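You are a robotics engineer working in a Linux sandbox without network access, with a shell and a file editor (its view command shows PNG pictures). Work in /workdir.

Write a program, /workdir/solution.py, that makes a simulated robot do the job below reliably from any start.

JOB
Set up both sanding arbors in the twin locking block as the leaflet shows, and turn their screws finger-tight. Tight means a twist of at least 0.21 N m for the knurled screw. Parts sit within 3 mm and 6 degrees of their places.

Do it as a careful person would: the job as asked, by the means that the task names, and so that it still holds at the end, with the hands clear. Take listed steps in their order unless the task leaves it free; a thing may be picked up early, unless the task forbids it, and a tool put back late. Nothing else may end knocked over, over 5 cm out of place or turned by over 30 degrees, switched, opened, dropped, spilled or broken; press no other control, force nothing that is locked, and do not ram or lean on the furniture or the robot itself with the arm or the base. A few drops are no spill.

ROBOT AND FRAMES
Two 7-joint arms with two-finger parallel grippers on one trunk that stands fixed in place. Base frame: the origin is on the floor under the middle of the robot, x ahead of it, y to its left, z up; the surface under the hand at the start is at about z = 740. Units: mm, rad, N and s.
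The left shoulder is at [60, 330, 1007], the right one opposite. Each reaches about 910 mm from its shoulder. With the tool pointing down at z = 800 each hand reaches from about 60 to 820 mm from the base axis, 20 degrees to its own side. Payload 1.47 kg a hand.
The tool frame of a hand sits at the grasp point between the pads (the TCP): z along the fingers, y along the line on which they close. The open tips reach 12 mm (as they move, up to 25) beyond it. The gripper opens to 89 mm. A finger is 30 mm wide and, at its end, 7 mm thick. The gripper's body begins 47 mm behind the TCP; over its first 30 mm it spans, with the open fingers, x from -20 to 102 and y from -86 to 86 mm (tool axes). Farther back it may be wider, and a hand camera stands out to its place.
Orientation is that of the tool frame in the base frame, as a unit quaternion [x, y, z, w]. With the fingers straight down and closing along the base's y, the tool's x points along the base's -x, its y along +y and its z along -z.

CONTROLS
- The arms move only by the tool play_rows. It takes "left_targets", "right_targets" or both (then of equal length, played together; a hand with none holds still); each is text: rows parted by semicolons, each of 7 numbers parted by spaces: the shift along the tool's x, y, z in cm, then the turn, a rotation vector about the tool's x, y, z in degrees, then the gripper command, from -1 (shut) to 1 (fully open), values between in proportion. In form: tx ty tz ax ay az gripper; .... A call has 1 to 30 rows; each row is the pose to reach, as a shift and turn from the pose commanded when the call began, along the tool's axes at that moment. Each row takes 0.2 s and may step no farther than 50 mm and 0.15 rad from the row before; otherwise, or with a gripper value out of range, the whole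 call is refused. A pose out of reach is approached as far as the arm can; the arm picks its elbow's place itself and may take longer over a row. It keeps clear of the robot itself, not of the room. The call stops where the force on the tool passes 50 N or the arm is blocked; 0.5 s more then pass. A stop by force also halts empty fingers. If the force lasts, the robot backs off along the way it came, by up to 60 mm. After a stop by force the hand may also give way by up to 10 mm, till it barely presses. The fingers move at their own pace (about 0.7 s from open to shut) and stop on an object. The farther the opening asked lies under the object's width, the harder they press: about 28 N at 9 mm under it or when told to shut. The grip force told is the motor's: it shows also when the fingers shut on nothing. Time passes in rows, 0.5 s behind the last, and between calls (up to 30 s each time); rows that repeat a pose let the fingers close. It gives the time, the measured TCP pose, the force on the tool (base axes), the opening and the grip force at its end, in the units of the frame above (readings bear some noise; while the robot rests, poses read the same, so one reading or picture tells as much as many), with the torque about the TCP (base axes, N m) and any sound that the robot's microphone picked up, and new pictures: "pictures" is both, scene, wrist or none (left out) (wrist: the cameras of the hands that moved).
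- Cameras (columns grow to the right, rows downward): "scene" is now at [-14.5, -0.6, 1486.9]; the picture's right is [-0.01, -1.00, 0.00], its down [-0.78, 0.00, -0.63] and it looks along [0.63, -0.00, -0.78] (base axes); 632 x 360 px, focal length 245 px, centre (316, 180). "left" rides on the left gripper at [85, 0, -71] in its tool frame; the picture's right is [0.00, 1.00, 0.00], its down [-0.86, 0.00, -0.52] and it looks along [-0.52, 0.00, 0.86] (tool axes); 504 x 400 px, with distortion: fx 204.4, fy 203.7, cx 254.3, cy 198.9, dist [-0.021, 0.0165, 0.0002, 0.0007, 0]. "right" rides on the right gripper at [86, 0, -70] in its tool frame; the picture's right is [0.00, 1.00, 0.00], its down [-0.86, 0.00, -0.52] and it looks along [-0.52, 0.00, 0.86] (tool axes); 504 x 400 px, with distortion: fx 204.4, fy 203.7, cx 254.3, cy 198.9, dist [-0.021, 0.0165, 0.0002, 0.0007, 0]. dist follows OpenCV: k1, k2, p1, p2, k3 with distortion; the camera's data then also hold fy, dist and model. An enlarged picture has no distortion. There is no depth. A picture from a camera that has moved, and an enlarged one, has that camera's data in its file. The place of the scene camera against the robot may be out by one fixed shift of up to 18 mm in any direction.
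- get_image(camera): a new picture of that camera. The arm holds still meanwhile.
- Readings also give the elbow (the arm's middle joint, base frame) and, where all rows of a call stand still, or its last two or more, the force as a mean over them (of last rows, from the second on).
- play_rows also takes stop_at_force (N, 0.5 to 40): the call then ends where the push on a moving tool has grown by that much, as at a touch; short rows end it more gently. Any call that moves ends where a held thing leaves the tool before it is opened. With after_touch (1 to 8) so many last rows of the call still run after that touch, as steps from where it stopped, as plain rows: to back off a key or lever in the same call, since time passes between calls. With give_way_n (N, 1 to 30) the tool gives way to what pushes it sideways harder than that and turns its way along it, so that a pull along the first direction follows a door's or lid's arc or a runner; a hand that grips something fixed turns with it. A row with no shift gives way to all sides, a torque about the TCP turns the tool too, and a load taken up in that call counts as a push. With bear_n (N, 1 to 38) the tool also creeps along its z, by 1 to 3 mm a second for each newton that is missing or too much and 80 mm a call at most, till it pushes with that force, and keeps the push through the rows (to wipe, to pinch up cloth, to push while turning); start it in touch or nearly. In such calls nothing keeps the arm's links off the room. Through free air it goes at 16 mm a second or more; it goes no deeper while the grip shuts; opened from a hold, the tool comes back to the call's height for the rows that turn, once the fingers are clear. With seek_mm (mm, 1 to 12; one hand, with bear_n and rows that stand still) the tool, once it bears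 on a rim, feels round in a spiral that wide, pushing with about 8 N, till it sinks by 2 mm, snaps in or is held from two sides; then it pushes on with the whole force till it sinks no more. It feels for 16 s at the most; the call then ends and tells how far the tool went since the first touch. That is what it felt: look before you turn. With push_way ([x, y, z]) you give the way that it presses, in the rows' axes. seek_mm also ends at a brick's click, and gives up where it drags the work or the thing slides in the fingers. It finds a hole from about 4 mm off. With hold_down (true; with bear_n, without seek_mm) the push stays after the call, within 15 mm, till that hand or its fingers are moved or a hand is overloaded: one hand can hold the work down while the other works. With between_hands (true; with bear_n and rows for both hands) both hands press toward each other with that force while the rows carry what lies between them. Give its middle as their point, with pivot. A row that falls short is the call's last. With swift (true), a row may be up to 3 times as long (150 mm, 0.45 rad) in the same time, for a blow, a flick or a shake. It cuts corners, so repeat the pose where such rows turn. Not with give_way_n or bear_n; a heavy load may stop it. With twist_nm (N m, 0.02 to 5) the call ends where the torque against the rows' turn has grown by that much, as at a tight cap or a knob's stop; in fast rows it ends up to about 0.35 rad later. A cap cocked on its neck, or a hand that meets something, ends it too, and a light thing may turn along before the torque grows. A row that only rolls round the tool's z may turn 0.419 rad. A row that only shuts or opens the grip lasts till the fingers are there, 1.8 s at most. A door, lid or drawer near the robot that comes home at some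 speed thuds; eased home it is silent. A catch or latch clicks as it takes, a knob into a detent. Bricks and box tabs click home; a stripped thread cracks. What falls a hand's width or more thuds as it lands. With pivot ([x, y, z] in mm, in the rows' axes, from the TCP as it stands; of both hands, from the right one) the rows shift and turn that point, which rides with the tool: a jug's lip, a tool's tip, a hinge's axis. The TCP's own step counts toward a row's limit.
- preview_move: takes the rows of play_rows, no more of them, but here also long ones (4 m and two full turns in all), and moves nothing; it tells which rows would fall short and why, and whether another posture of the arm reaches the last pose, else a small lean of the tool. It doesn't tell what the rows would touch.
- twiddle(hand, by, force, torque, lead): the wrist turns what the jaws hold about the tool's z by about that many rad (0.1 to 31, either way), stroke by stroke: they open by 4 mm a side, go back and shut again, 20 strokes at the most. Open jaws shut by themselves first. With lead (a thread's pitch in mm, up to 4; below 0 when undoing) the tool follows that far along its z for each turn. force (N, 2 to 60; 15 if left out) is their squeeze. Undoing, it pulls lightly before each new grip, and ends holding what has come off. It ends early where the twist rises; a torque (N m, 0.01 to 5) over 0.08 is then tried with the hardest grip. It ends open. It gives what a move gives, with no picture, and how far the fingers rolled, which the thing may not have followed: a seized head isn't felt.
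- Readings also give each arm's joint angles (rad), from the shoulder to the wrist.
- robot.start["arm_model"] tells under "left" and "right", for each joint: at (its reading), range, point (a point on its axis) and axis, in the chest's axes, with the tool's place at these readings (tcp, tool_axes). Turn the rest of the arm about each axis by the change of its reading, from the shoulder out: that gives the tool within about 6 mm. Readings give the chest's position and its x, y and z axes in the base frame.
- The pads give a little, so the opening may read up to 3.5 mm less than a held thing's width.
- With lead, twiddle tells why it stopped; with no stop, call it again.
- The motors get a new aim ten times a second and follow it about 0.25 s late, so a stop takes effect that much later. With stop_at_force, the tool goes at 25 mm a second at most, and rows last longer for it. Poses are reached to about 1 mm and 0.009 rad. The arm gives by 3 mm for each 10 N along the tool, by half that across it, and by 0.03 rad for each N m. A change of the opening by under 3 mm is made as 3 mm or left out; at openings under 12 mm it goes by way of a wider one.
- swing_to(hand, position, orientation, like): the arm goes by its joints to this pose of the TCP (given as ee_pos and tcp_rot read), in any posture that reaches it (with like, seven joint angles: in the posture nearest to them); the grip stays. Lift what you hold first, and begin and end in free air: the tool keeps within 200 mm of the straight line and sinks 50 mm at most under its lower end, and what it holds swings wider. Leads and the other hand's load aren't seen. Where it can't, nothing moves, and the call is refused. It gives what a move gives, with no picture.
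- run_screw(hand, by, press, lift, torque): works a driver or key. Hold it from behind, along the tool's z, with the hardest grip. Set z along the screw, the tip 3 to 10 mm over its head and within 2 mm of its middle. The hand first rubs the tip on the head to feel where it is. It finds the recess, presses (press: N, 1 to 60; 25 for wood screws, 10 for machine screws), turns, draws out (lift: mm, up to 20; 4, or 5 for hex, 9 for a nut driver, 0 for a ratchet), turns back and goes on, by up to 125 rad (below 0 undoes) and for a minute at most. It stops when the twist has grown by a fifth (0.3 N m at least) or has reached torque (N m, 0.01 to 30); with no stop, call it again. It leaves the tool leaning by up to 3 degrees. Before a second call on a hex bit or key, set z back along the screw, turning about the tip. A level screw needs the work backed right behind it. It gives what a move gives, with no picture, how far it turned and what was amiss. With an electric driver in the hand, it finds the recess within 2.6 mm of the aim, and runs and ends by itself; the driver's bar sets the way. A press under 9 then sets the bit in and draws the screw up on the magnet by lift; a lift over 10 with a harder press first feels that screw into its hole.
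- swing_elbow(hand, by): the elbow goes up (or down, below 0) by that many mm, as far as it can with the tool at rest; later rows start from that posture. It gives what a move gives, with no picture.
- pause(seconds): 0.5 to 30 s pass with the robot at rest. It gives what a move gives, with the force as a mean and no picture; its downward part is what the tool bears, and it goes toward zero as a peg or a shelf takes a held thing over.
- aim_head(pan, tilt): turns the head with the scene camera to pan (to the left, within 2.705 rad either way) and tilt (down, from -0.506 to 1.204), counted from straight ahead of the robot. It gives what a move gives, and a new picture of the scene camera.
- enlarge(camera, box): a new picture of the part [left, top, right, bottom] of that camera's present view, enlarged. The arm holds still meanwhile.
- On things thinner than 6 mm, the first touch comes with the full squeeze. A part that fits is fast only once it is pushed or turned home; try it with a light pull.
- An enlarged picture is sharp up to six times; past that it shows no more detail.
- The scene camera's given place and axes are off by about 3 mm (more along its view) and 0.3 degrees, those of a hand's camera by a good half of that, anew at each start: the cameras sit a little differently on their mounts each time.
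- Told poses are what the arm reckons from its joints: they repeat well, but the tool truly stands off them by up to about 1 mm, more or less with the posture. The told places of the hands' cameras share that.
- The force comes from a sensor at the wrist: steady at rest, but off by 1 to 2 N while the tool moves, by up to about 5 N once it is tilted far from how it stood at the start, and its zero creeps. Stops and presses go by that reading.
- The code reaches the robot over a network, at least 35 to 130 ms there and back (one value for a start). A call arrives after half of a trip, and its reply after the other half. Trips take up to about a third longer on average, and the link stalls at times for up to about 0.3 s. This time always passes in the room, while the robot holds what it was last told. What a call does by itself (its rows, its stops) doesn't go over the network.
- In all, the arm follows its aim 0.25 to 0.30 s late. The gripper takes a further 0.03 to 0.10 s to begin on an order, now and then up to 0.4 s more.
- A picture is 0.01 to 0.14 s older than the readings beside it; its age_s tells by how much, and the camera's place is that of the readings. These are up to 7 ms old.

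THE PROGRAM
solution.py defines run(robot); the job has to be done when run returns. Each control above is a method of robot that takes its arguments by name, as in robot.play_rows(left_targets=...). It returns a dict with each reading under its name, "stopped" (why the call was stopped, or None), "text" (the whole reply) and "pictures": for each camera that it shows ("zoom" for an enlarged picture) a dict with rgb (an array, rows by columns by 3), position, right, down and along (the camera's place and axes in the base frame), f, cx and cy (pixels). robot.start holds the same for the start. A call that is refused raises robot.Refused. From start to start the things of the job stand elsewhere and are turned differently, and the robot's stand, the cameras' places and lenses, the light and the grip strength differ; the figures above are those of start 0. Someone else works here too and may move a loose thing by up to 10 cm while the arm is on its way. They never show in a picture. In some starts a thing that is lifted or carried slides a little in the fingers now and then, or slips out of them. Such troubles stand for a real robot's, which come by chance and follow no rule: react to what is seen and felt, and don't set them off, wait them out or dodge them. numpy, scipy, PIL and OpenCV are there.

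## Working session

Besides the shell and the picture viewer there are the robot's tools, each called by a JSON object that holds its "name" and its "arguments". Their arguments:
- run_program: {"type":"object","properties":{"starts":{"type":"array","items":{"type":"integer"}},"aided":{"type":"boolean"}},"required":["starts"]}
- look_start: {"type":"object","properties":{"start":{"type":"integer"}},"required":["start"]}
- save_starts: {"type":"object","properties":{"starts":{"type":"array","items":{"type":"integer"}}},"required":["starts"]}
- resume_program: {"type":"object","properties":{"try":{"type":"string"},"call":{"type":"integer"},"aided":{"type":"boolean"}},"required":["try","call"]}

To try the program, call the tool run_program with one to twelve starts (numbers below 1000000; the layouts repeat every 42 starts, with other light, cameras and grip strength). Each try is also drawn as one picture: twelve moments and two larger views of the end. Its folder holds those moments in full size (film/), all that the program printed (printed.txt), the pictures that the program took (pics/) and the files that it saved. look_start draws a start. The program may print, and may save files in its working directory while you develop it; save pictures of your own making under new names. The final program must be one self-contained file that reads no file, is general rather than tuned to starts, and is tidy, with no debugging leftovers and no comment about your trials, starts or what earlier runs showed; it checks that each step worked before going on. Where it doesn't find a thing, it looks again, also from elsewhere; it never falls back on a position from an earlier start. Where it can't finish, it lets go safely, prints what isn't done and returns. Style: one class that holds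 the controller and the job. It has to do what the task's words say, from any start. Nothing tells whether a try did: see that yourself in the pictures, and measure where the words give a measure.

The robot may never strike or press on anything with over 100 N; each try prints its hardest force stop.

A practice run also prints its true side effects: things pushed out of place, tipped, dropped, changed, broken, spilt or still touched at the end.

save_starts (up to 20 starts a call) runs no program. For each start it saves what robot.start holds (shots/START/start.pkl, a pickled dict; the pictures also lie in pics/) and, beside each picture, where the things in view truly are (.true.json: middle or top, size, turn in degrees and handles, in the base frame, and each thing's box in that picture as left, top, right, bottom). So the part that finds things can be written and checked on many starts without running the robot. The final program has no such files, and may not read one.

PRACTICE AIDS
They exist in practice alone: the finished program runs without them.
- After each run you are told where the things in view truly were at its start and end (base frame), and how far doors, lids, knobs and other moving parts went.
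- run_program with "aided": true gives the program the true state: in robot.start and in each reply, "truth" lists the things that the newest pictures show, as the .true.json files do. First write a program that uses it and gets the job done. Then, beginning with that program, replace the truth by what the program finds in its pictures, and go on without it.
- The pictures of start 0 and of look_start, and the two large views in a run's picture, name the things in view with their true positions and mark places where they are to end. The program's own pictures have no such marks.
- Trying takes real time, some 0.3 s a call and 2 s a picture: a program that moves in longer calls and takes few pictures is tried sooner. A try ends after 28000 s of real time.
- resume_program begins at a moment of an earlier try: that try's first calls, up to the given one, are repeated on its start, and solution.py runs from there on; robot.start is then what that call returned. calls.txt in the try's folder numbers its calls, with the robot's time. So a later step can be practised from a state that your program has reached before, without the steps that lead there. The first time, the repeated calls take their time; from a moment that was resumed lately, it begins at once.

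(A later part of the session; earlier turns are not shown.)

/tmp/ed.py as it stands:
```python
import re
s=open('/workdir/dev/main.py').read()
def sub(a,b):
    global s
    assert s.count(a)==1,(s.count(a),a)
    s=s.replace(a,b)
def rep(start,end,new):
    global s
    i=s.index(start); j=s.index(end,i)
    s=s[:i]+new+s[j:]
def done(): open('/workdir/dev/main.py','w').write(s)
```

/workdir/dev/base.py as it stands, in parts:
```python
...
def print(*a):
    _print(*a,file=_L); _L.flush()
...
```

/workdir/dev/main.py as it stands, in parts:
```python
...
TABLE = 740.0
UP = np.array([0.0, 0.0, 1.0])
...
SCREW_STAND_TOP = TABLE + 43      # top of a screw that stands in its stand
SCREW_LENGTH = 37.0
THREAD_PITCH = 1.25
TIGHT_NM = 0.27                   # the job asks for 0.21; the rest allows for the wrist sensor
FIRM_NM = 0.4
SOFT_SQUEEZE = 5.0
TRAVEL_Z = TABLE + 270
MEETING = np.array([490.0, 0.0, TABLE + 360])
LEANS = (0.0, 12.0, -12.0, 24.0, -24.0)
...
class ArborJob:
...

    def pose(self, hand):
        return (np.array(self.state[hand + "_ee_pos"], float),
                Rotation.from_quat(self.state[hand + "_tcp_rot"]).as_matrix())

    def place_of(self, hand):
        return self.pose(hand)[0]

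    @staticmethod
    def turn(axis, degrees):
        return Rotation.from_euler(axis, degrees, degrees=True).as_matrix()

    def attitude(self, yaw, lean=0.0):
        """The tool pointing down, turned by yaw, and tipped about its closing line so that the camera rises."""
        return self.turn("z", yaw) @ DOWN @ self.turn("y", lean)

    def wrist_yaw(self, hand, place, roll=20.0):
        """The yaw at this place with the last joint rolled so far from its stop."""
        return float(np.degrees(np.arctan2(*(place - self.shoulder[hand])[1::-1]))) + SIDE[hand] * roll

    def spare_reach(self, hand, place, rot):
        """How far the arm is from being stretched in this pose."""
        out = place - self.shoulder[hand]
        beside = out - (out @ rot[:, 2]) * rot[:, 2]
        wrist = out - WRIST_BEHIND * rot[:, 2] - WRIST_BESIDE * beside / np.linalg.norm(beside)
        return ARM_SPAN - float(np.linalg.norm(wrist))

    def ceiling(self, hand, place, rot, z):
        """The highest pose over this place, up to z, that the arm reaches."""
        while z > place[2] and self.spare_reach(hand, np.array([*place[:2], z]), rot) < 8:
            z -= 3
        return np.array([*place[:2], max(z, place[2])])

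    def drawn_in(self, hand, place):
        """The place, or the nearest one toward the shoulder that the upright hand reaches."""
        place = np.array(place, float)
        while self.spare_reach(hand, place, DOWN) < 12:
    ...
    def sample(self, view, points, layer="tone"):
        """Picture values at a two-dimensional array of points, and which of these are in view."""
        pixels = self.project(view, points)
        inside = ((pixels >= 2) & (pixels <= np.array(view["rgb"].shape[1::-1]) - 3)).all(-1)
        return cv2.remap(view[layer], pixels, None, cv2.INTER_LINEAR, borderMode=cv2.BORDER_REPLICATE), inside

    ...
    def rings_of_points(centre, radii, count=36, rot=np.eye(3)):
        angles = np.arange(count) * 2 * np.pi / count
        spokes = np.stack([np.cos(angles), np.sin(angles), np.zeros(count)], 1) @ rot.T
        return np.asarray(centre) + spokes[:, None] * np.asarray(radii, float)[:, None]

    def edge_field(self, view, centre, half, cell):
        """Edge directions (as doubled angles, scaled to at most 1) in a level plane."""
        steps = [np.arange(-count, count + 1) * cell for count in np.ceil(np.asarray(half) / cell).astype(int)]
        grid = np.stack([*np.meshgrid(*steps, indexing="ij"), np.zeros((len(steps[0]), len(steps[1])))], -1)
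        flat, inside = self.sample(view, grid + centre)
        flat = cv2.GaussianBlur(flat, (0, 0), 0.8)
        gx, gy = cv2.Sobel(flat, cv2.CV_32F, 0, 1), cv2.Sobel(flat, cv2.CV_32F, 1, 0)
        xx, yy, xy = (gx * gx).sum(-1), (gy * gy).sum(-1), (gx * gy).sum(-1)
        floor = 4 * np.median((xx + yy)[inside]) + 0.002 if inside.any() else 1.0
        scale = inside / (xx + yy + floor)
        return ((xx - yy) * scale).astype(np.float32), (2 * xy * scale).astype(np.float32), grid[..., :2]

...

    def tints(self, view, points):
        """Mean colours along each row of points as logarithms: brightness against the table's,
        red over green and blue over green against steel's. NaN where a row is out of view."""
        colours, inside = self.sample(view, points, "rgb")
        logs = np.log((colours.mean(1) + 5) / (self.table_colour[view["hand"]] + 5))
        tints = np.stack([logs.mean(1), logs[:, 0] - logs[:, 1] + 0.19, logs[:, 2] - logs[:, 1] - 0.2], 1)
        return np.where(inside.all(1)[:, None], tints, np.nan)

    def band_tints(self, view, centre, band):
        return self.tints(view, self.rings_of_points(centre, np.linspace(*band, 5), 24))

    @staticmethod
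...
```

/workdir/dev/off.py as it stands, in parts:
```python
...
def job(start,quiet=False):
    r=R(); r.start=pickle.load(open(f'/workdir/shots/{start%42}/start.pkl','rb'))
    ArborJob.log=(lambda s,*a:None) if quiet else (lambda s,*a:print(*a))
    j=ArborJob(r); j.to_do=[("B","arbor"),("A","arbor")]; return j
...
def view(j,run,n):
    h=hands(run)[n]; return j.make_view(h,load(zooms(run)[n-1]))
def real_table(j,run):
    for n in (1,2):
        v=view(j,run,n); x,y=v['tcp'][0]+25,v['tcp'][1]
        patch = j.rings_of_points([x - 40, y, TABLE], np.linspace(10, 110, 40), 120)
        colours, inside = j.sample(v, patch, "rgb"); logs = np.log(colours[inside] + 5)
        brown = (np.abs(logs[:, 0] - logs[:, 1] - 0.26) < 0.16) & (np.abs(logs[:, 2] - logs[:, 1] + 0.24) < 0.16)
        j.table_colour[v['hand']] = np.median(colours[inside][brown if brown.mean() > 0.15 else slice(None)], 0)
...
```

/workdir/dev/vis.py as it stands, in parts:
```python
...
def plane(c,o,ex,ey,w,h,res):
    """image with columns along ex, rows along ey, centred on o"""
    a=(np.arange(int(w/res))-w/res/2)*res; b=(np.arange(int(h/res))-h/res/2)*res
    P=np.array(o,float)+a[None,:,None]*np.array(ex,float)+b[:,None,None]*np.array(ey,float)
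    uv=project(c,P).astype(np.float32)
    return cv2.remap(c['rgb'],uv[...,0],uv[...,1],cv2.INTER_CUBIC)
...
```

View /tmp/m.png

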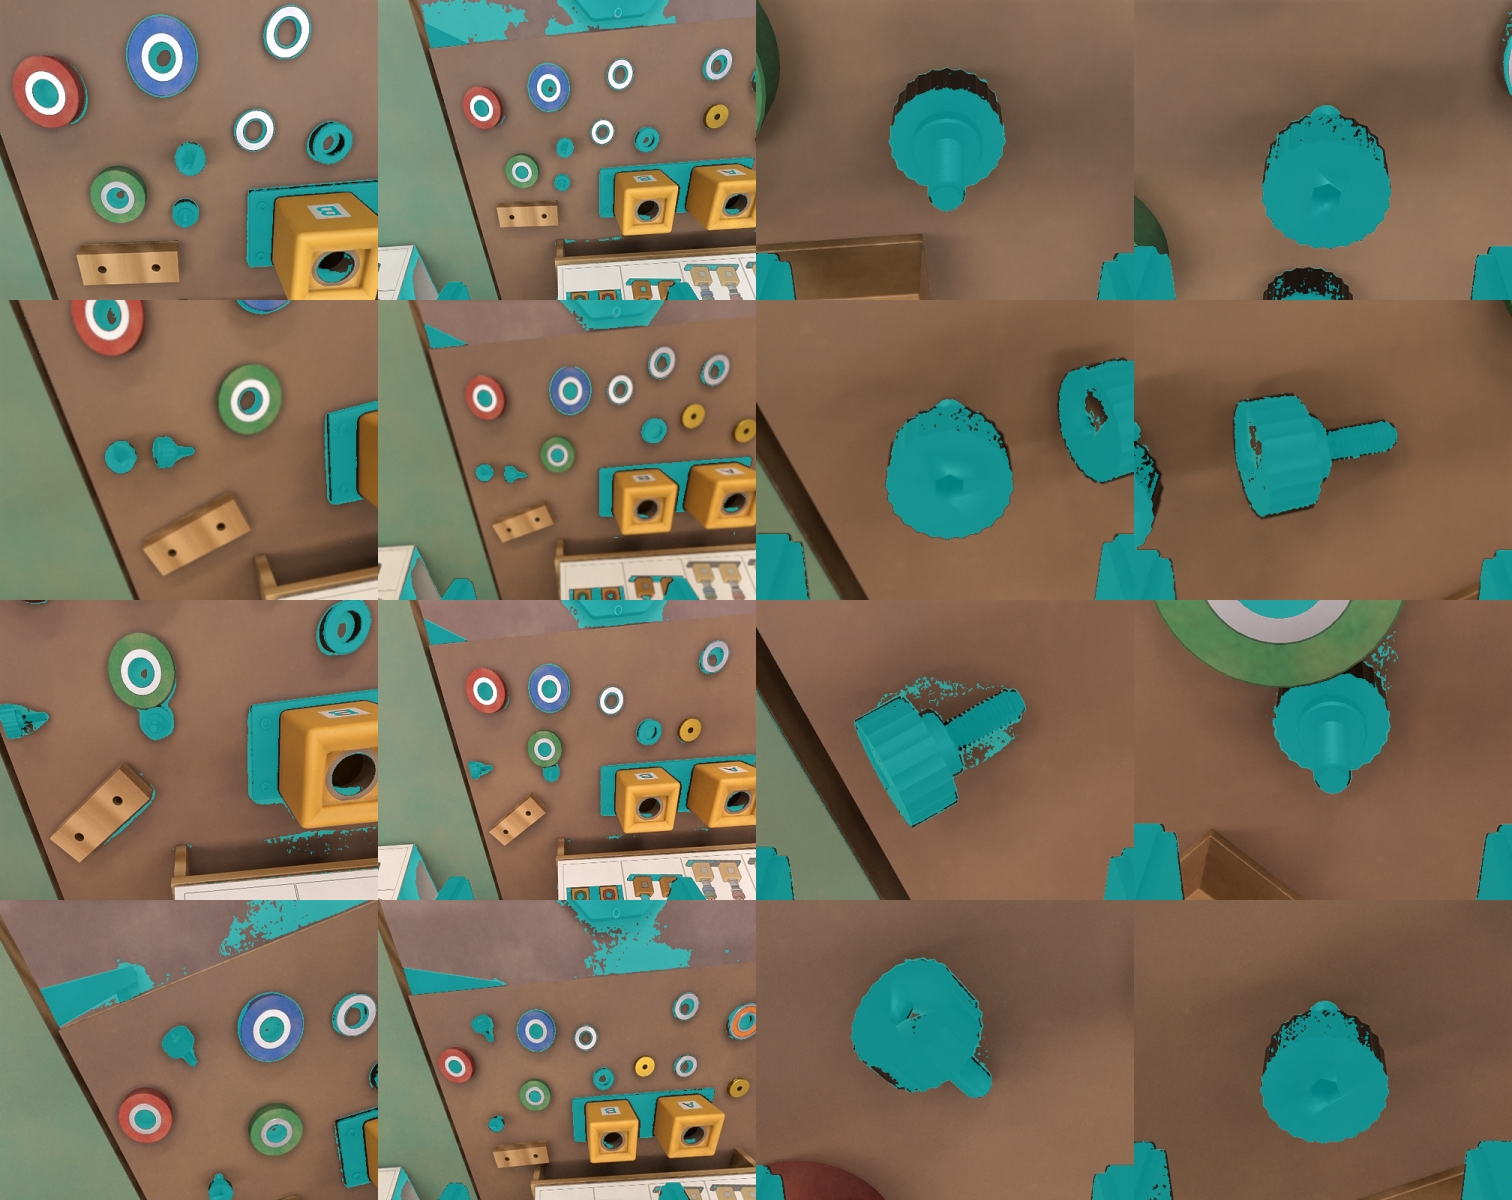

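```bash
cd /workdir; cp dev/main.py dev/main_v3.py; cat > /tmp/e1.py <<'E'
exec(open('/tmp/ed.py').read())
sub('''SCREW_LENGTH = 37.0
''','''SCREW_LENGTH = 37.0
# The screw as cylinders: radius, and from where to where under the top of its head.
SCREW_SHAPE = ((13.8, 0, 12), (8.0, 12, 17), (4.0, 17, SCREW_LENGTH))
# The ways in which a screw comes to rest: the tilt of its axis, and the height of its head's top.
SCREW_RESTS = {"screw": (0, SCREW_LENGTH), "upturned screw": (180, 0.0), "lying screw": (67, 17.6)}
SCREW_STAND_HEIGHT = 26.0
''')
sub('''    def tints(self, view, points):
        """Mean colours along each row of points as logarithms: brightness against the table's,
        red over green and blue over green against steel's. NaN where a row is out of view."""
        colours, inside = self.sample(view, points, "rgb")
        logs = np.log((colours.mean(1) + 5) / (self.table_colour[view["hand"]] + 5))
        tints = np.stack([logs.mean(1), logs[:, 0] - logs[:, 1] + 0.19, logs[:, 2] - logs[:, 1] - 0.2], 1)
        return np.where(inside.all(1)[:, None], tints, np.nan)

    def band_tints(self, view, centre, band):
        return self.tints(view, self.rings_of_points(centre, np.linspace(*band, 5), 24))
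''','''    def tints(self, view, colours):
        """Colours as logarithms: brightness against the table's, red over green and blue over green against steel's."""
        red, green, blue = np.moveaxis(np.log((colours + 5) / (self.table_colour[view["hand"]] + 5)), -1, 0)
        return np.stack([(red + green + blue) / 3, red - green + 0.19, blue - green - 0.2], -1)

    def band_tints(self, view, centre, band):
        """The mean tints on the spokes of a circular band; NaN where a spoke is out of view."""
        colours, inside = self.sample(view, self.rings_of_points(centre, np.linspace(*band, 5), 24), "rgb")
        return np.where(inside.all(1)[:, None], self.tints(view, colours.mean(1)), np.nan)
''')
sub('''    def edge_field(self, view, centre, half, cell):
        """Edge directions (as doubled angles, scaled to at most 1) in a level plane."""
        steps = [np.arange(-count, count + 1) * cell for count in np.ceil(np.asarray(half) / cell).astype(int)]
        grid = np.stack([*np.meshgrid(*steps, indexing="ij"), np.zeros((len(steps[0]), len(steps[1])))], -1)
''','''    @staticmethod
    def level_grid(half, cell):
        steps = [np.arange(-count, count + 1) * cell for count in np.ceil(np.full(2, half) / cell).astype(int)]
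        return np.stack([*np.meshgrid(*steps, indexing="ij"), np.zeros((len(steps[0]), len(steps[1])))], -1)

    @staticmethod
    def at_height(view, points, z):
        """Where the lines of sight to these points pass this height."""
        rays = points - view["eye"]
        return view["eye"] + rays * (z - view["eye"][2]) / rays[..., 2:]

    def dark_field(self, view, points):
        """1 where the picture shows black steel at these points, and 0 elsewhere."""
        colours, inside = self.sample(view, points, "rgb")
        light, red, blue = np.moveaxis(self.tints(view, cv2.GaussianBlur(colours, (0, 0), 0.7)), -1, 0)
        return (inside & ((light < -0.75) | (light < -0.2) & (np.hypot(red, blue) < 0.18))).astype(np.float32)

    def edge_field(self, view, centre, half, cell):
        """Edge directions (as doubled angles, scaled to at most 1) in a level plane."""
        grid = self.level_grid(half, cell)
''')
sub('''    @staticmethod
    def covers(view, thing, point):''','''    def screw_outline(self, view, head, axis, sunk, cell):
        """A mask of what a screw hides of the level plane through the middle of its head."""
        half = int(40 / cell)
        mask = np.zeros((2 * half + 1, 2 * half + 1), np.uint8)
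        frame = Rotation.align_vectors([axis], [UP])[0].as_matrix()
        for radius, *depths in SCREW_SHAPE[:2] if sunk else SCREW_SHAPE:
            rims = np.concatenate([self.rings_of_points(head + (6 - depth) * axis, [radius], 24, frame) for depth in depths])
            flat = (self.at_height(view, rims, head[2]) - head)[..., 1::-1] / cell + half
            cv2.fillConvexPoly(mask, cv2.convexHull(np.round(16 * flat).astype(np.int32)), 1, shift=4)
        return mask

    def fit_screw(self, view, near, rests, cell):
        """The screw whose outline fits the dark patch near this point best.
        rests: the poses to try, as (kind, height of what it rests on, heading of its head)."""
        fits = []
        for kind, base, heading in rests:
            tilt, height = SCREW_RESTS[kind]
            axis = self.turn("z", heading) @ self.turn("y", tilt) @ UP
            head = self.at_height(view, near, TABLE + base + height - 6 * axis[2])
            inner = self.screw_outline(view, head, axis, 0 < base < SCREW_STAND_HEIGHT, cell)
            outer = cv2.dilate(inner, np.ones((2 * int(2.5 / cell) + 1,) * 2, np.uint8))
            dark = self.dark_field(view, head + self.level_grid(int(40 / cell) * cell + 9, cell))
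            gains = cv2.matchTemplate(dark, (inner + 1.0 * inner - (outer - inner)).astype(np.float32), cv2.TM_CCORR)
            gains = cv2.GaussianBlur(gains, (0, 0), 1.0) - inner.sum()
            shift = (np.unravel_index(np.argmax(gains), gains.shape) - (np.array(gains.shape) - 1) / 2) * cell
            head = head + [*shift, 0.0]
            top = head + (6 - SCREW_LENGTH) * axis if kind == "upturned screw" else head + 6 * axis
            fits.append((gains.max() / (view["eye"][2] - head[2]) ** 2,
                         dict(kind=kind, top=top, base=base, heading=heading, score=float(gains.max() / inner.sum()))))
        self.fits = fits  #DBG
        return max(fits, key=lambda fit: fit[0])[1]

    @staticmethod
    def covers(view, thing, point):''')
done()
E
python3 /tmp/e1.py
cat > /tmp/t2.py <<'E'
import sys; sys.path.insert(0,'/workdir/dev')
from off import *
import json
ST=[("screw",6,0)]+[(k,b,0) for k in ("screw","upturned screw") for b in (0,26)]
LY=[("lying screw",b,h) for b in (0,26) for h in range(0,360,10)]
for s in (2,5,9,16,18):
    run=f'020_start{s}'; j=job(s,True); real_table(j,run)
    L=open(f'/workdir/runs/{run}/log.txt').read()
    T=json.loads(re.findall(r'TRUTH 12 (.*)',L)[0])
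    for k,t in enumerate(T):
        c=np.array(t['centre']); print(s,c,t['tilt'],t['yaw'])
        for n in (12,14,15+3*k,16+3*k,17+3*k):
            v=view(j,run,n); t0=time.time()
            g=c+j.level_grid(30,1.0); d=cv2.GaussianBlur(j.dark_field(v,g),(0,0),7); i=np.unravel_index(d.argmax(),d.shape)
            f=j.fit_screw(v,g[i],ST+LY,0.8 if n<15 else 0.4)
            best={}
            for a,b in j.fits: best[(b['kind'][:2],b['base'])]=max(best.get((b['kind'][:2],b['base']),-9),a)
            m=max(best.values())
            print('   ',n,f['kind'],f['base'],f['heading'],f['top'],round(f['score'],2),{f'{a}{b}':round(x/m,2) for (a,b),x in best.items()},round(time.time()-t0,1))
E
python3 /tmp/t2.py
```

```text
2 [ 571. -215.  758.] 180 173.0
    12 upturned screw 0 0 [ 573.29 -213.56  777.  ] 0.77 {'sc6': 0.81, 'sc0': 0.86, 'sc26': 0.57, 'up0': 1.0, 'up26': 0.81, 'ly0': 0.88, 'ly26': 0.66} 0.2
    14 upturned screw 0 0 [ 574.15 -213.57  777.  ] 0.79 {'sc6': 0.86, 'sc0': 0.9, 'sc26': 0.7, 'up0': 1.0, 'up26': 0.89, 'ly0': 0.82, 'ly26': 0.69} 0.2
    15 upturned screw 0 0 [ 572.3  -214.42  777.  ] 0.87 {'sc6': 0.56, 'sc0': 0.69, 'sc26': -0.12, 'up0': 1.0, 'up26': 0.5, 'ly0': 0.92, 'ly26': 0.5} 0.6
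    16 upturned screw 0 0 [ 572.38 -214.97  777.  ] 0.87 {'sc6': 0.55, 'sc0': 0.68, 'sc26': -0.12, 'up0': 1.0, 'up26': 0.5, 'ly0': 0.92, 'ly26': 0.5} 0.5
    17 upturned screw 0 0 [ 572.11 -215.    777.  ] 0.87 {'sc6': 0.56, 'sc0': 0.7, 'sc26': -0.11, 'up0': 1.0, 'up26': 0.52, 'ly0': 0.92, 'ly26': 0.51} 0.6
2 [ 509. -205.  758.] 0 75.0
    12 screw 0 0 [ 510.61 -203.75  777.  ] 0.74 {'sc6': 0.97, 'sc0': 1.0, 'sc26': 0.78, 'up0': 0.99, 'up26': 1.0, 'ly0': 0.84, 'ly26': 0.78} 0.2
    14 screw 0 0 [ 511.51 -202.69  777.  ] 0.76 {'sc6': 0.98, 'sc0': 1.0, 'sc26': 0.86, 'up0': 0.99, 'up26': 0.99, 'ly0': 0.81, 'ly26': 0.78} 0.2
    18 screw 0 0 [ 509.32 -204.    777.  ] 0.88 {'sc6': 0.93, 'sc0': 1.0, 'sc26': 0.39, 'up0': 0.61, 'up26': 0.88, 'ly0': 0.74, 'ly26': 0.8} 0.5
    19 screw 0 0 [ 509.21 -204.42  777.  ] 0.89 {'sc6': 0.94, 'sc0': 1.0, 'sc26': 0.41, 'up0': 0.62, 'up26': 0.83, 'ly0': 0.73, 'ly26': 0.81} 0.6
    20 screw 0 0 [ 508.52 -204.67  777.  ] 0.9 {'sc6': 0.93, 'sc0': 1.0, 'sc26': 0.44, 'up0': 0.6, 'up26': 0.82, 'ly0': 0.72, 'ly26': 0.82} 0.6
5 [ 538. -341.  758.] 0 -53.0
    12 upturned screw 0 0 [ 543.76 -346.34  777.  ] 0.84 {'sc6': 0.91, 'sc0': 0.93, 'sc26': 0.71, 'up0': 1.0, 'up26': 0.93, 'ly0': 0.87, 'ly26': 0.72} 0.2
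    14 upturned screw 0 0 [ 544.09 -347.57  777.  ] 0.73 {'sc6': 0.87, 'sc0': 0.9, 'sc26': 0.69, 'up0': 1.0, 'up26': 0.86, 'ly0': 0.88, 'ly26': 0.73} 0.2
    15 screw 0 0 [ 537.05 -339.21  777.  ] 0.76 {'sc6': 0.89, 'sc0': 1.0, 'sc26': 0.29, 'up0': 0.72, 'up26': 0.81, 'ly0': 0.89, 'ly26': 0.74} 0.6
    16 screw 0 0 [ 539.89 -340.68  777.  ] 0.8 {'sc6': 0.9, 'sc0': 1.0, 'sc26': 0.53, 'up0': 0.66, 'up26': 0.92, 'ly0': 0.83, 'ly26': 0.75} 0.7
    17 screw 0 0 [ 538.82 -343.53  777.  ] 0.7 {'sc6': 0.88, 'sc0': 1.0, 'sc26': 0.22, 'up0': 0.69, 'up26': 0.78, 'ly0': 0.88, 'ly26': 0.72} 0.6
5 [ 550. -292.  750.] 67 18.0
    12 lying screw 0 250 [ 545.29 -306.95  757.6 ] 0.5 {'sc6': 0.45, 'sc0': 0.49, 'sc26': 0.23, 'up0': 0.72, 'up26': 0.49, 'ly0': 1.0, 'ly26': 0.68} 0.2
    14 lying screw 0 260 [ 546.61 -306.32  757.6 ] 0.3 {'sc6': 0.08, 'sc0': 0.21, 'sc26': -0.19, 'up0': 0.51, 'up26': 0.18, 'ly0': 1.0, 'ly26': 0.52} 0.2
    18 lying screw 0 250 [ 543.72 -306.8   757.6 ] 0.66 {'sc6': 0.17, 'sc0': 0.32, 'sc26': -0.51, 'up0': 0.58, 'up26': 0.07, 'ly0': 1.0, 'ly26': 0.39} 0.7
    19 lying screw 0 250 [ 546.81 -308.13  757.6 ] 0.75 {'sc6': 0.23, 'sc0': 0.35, 'sc26': -0.48, 'up0': 0.5, 'up26': 0.07, 'ly0': 1.0, 'ly26': 0.46} 0.6
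    20 lying screw 0 250 [ 546.26 -310.35  757.6 ] 0.6 {'sc6': -0.01, 'sc0': 0.11, 'sc26': -0.81, 'up0': 0.48, 'up26': -0.1, 'ly0': 1.0, 'ly26': 0.36} 0.7
9 [ 619. -351.  750.] 67 -109.0
    12 lying screw 0 290 [ 624.29 -366.59  757.6 ] 0.73 {'sc6': 0.52, 'sc0': 0.55, 'sc26': 0.35, 'up0': 0.66, 'up26': 0.55, 'ly0': 1.0, 'ly26': 0.88} 0.2
    14 lying screw 0 290 [ 625.12 -367.3   757.6 ] 0.77 {'sc6': 0.51, 'sc0': 0.49, 'sc26': 0.36, 'up0': 0.52, 'up26': 0.42, 'ly0': 1.0, 'ly26': 0.94} 0.2
    15 lying screw 0 290 [ 624.22 -367.54  757.6 ] 0.85 {'sc6': 0.16, 'sc0': 0.25, 'sc26': -0.32, 'up0': 0.39, 'up26': 0.08, 'ly0': 1.0, 'ly26': 0.55} 0.6
    16 lying screw 0 290 [ 623.57 -366.61  757.6 ] 0.79 {'sc6': 0.66, 'sc0': 0.7, 'sc26': 0.2, 'up0': 0.72, 'up26': 0.57, 'ly0': 1.0, 'ly26': 0.8} 0.6
    17 lying screw 0 290 [ 624.25 -365.78  757.6 ] 0.81 {'sc6': 0.67, 'sc0': 0.74, 'sc26': 0.13, 'up0': 0.75, 'up26': 0.57, 'ly0': 1.0, 'ly26': 0.62} 0.6
9 [ 612. -266.  758.] 0 -23.0
    12 screw 0 0 [ 611.77 -266.61  777.  ] 0.8 {'sc6': 0.99, 'sc0': 1.0, 'sc26': 0.83, 'up0': 0.9, 'up26': 0.99, 'ly0': 0.79, 'ly26': 0.79} 0.2
    14 screw 0 0 [ 611.4  -265.84  777.  ] 0.77 {'sc6': 0.99, 'sc0': 1.0, 'sc26': 0.86, 'up0': 1.0, 'up26': 0.98, 'ly0': 0.92, 'ly26': 0.85} 0.2
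    18 screw 0 0 [ 610.7  -266.15  777.  ] 0.89 {'sc6': 0.94, 'sc0': 1.0, 'sc26': 0.42, 'up0': 0.61, 'up26': 0.83, 'ly0': 0.74, 'ly26': 0.81} 0.6
    19 screw 0 0 [ 610.54 -265.95  777.  ] 0.9 {'sc6': 0.94, 'sc0': 1.0, 'sc26': 0.44, 'up0': 0.61, 'up26': 0.83, 'ly0': 0.73, 'ly26': 0.82} 0.6
    20 screw 0 0 [ 611.03 -265.16  777.  ] 0.87 {'sc6': 0.93, 'sc0': 1.0, 'sc26': 0.4, 'up0': 0.6, 'up26': 0.81, 'ly0': 0.73, 'ly26': 0.81} 0.6
16 [ 540. -353.  750.] 67 14.0
    12 lying screw 0 270 [ 537.39 -365.9   757.6 ] 0.68 {'sc6': 0.53, 'sc0': 0.56, 'sc26': 0.36, 'up0': 0.62, 'up26': 0.47, 'ly0': 1.0, 'ly26': 0.91} 0.2
    14 lying screw 0 270 [ 537.5  -366.64  757.6 ] 0.67 {'sc6': 0.38, 'sc0': 0.39, 'sc26': 0.23, 'up0': 0.5, 'up26': 0.36, 'ly0': 1.0, 'ly26': 0.9} 0.2
    15 lying screw 0 270 [ 536.96 -366.77  757.6 ] 0.77 {'sc6': 0.16, 'sc0': 0.23, 'sc26': -0.22, 'up0': 0.48, 'up26': 0.19, 'ly0': 1.0, 'ly26': 0.51} 0.6
    16 lying screw 0 110 [ 539.11 -355.56  757.6 ] 0.67 {'sc6': 0.82, 'sc0': 0.91, 'sc26': 0.3, 'up0': 0.8, 'up26': 0.62, 'ly0': 1.0, 'ly26': 0.95} 0.7
    17 lying screw 0 270 [ 541.74 -370.63  757.6 ] 0.74 {'sc6': 0.61, 'sc0': 0.68, 'sc26': 0.12, 'up0': 0.75, 'up26': 0.49, 'ly0': 1.0, 'ly26': 0.73} 0.6
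16 [ 556. -234.  758.] 180 -101.0
    12 upturned screw 0 0 [ 554.18 -231.33  777.  ] 0.81 {'sc6': 0.87, 'sc0': 0.91, 'sc26': 0.66, 'up0': 1.0, 'up26': 0.91, 'ly0': 0.79, 'ly26': 0.66} 0.2
    14 upturned screw 0 0 [ 554.63 -231.07  777.  ] 0.67 {'sc6': 0.84, 'sc0': 0.89, 'sc26': 0.66, 'up0': 1.0, 'up26': 0.88, 'ly0': 0.83, 'ly26': 0.66} 0.2
    18 upturned screw 0 0 [ 553.14 -231.43  777.  ] 0.61 {'sc6': 0.35, 'sc0': 0.55, 'sc26': -0.61, 'up0': 1.0, 'up26': 0.27, 'ly0': 0.9, 'ly26': 0.48} 0.6
    19 upturned screw 0 0 [ 556.67 -230.83  777.  ] 0.85 {'sc6': 0.72, 'sc0': 0.82, 'sc26': 0.17, 'up0': 1.0, 'up26': 0.68, 'ly0': 0.99, 'ly26': 0.86} 0.6
    20 lying screw 0 340 [ 566.88 -236.54  757.6 ] 0.74 {'sc6': 0.89, 'sc0': 0.97, 'sc26': 0.44, 'up0': 0.99, 'up26': 0.76, 'ly0': 1.0, 'ly26': 0.9} 0.6
18 [ 475. -327.  750.] 67 -66.0
    12 lying screw 0 190 [ 460.07 -331.21  757.6 ] 0.68 {'sc6': 0.75, 'sc0': 0.79, 'sc26': 0.61, 'up0': 0.87, 'up26': 0.78, 'ly0': 1.0, 'ly26': 0.8} 0.2
    14 lying screw 0 190 [ 461.11 -330.02  757.6 ] 0.64 {'sc6': 0.63, 'sc0': 0.65, 'sc26': 0.5, 'up0': 0.77, 'up26': 0.65, 'ly0': 1.0, 'ly26': 0.84} 0.2
    15 lying screw 0 190 [ 458.88 -330.45  757.6 ] 0.78 {'sc6': 0.63, 'sc0': 0.72, 'sc26': -0.03, 'up0': 0.83, 'up26': 0.55, 'ly0': 1.0, 'ly26': 0.49} 0.6
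    16 lying screw 0 190 [ 457.57 -328.64  757.6 ] 0.66 {'sc6': 0.02, 'sc0': 0.14, 'sc26': -0.73, 'up0': 0.47, 'up26': -0.04, 'ly0': 1.0, 'ly26': 0.46} 0.7
    17 lying screw 0 190 [ 457.45 -327.62  757.6 ] 0.77 {'sc6': 0.38, 'sc0': 0.47, 'sc26': -0.26, 'up0': 0.58, 'up26': 0.21, 'ly0': 1.0, 'ly26': 0.67} 0.6
18 [ 631. -340.  758.] 0 23.0
    12 lying screw 0 200 [ 631.43 -344.08  757.6 ] 0.5 {'sc6': 0.87, 'sc0': 0.88, 'sc26': 0.45, 'up0': 0.89, 'up26': 0.7, 'ly0': 1.0, 'ly26': 0.8} 0.2
    14 upturned screw 0 0 [ 643.92 -347.65  777.  ] 0.65 {'sc6': 0.95, 'sc0': 0.95, 'sc26': 0.71, 'up0': 1.0, 'up26': 0.87, 'ly0': 0.98, 'ly26': 0.83} 0.2
    18 screw 0 0 [ 630.39 -339.58  777.  ] 0.82 {'sc6': 0.9, 'sc0': 1.0, 'sc26': 0.34, 'up0': 0.67, 'up26': 0.81, 'ly0': 0.82, 'ly26': 0.77} 0.6
    19 screw 0 0 [ 628.76 -338.66  777.  ] 0.81 {'sc6': 0.91, 'sc0': 1.0, 'sc26': 0.35, 'up0': 0.67, 'up26': 0.81, 'ly0': 0.82, 'ly26': 0.77} 0.6
    20 screw 0 0 [ 629.51 -336.8   777.  ] 0.82 {'sc6': 0.91, 'sc0': 1.0, 'sc26': 0.35, 'up0': 0.65, 'up26': 0.8, 'ly0': 0.81, 'ly26': 0.78} 0.6
```

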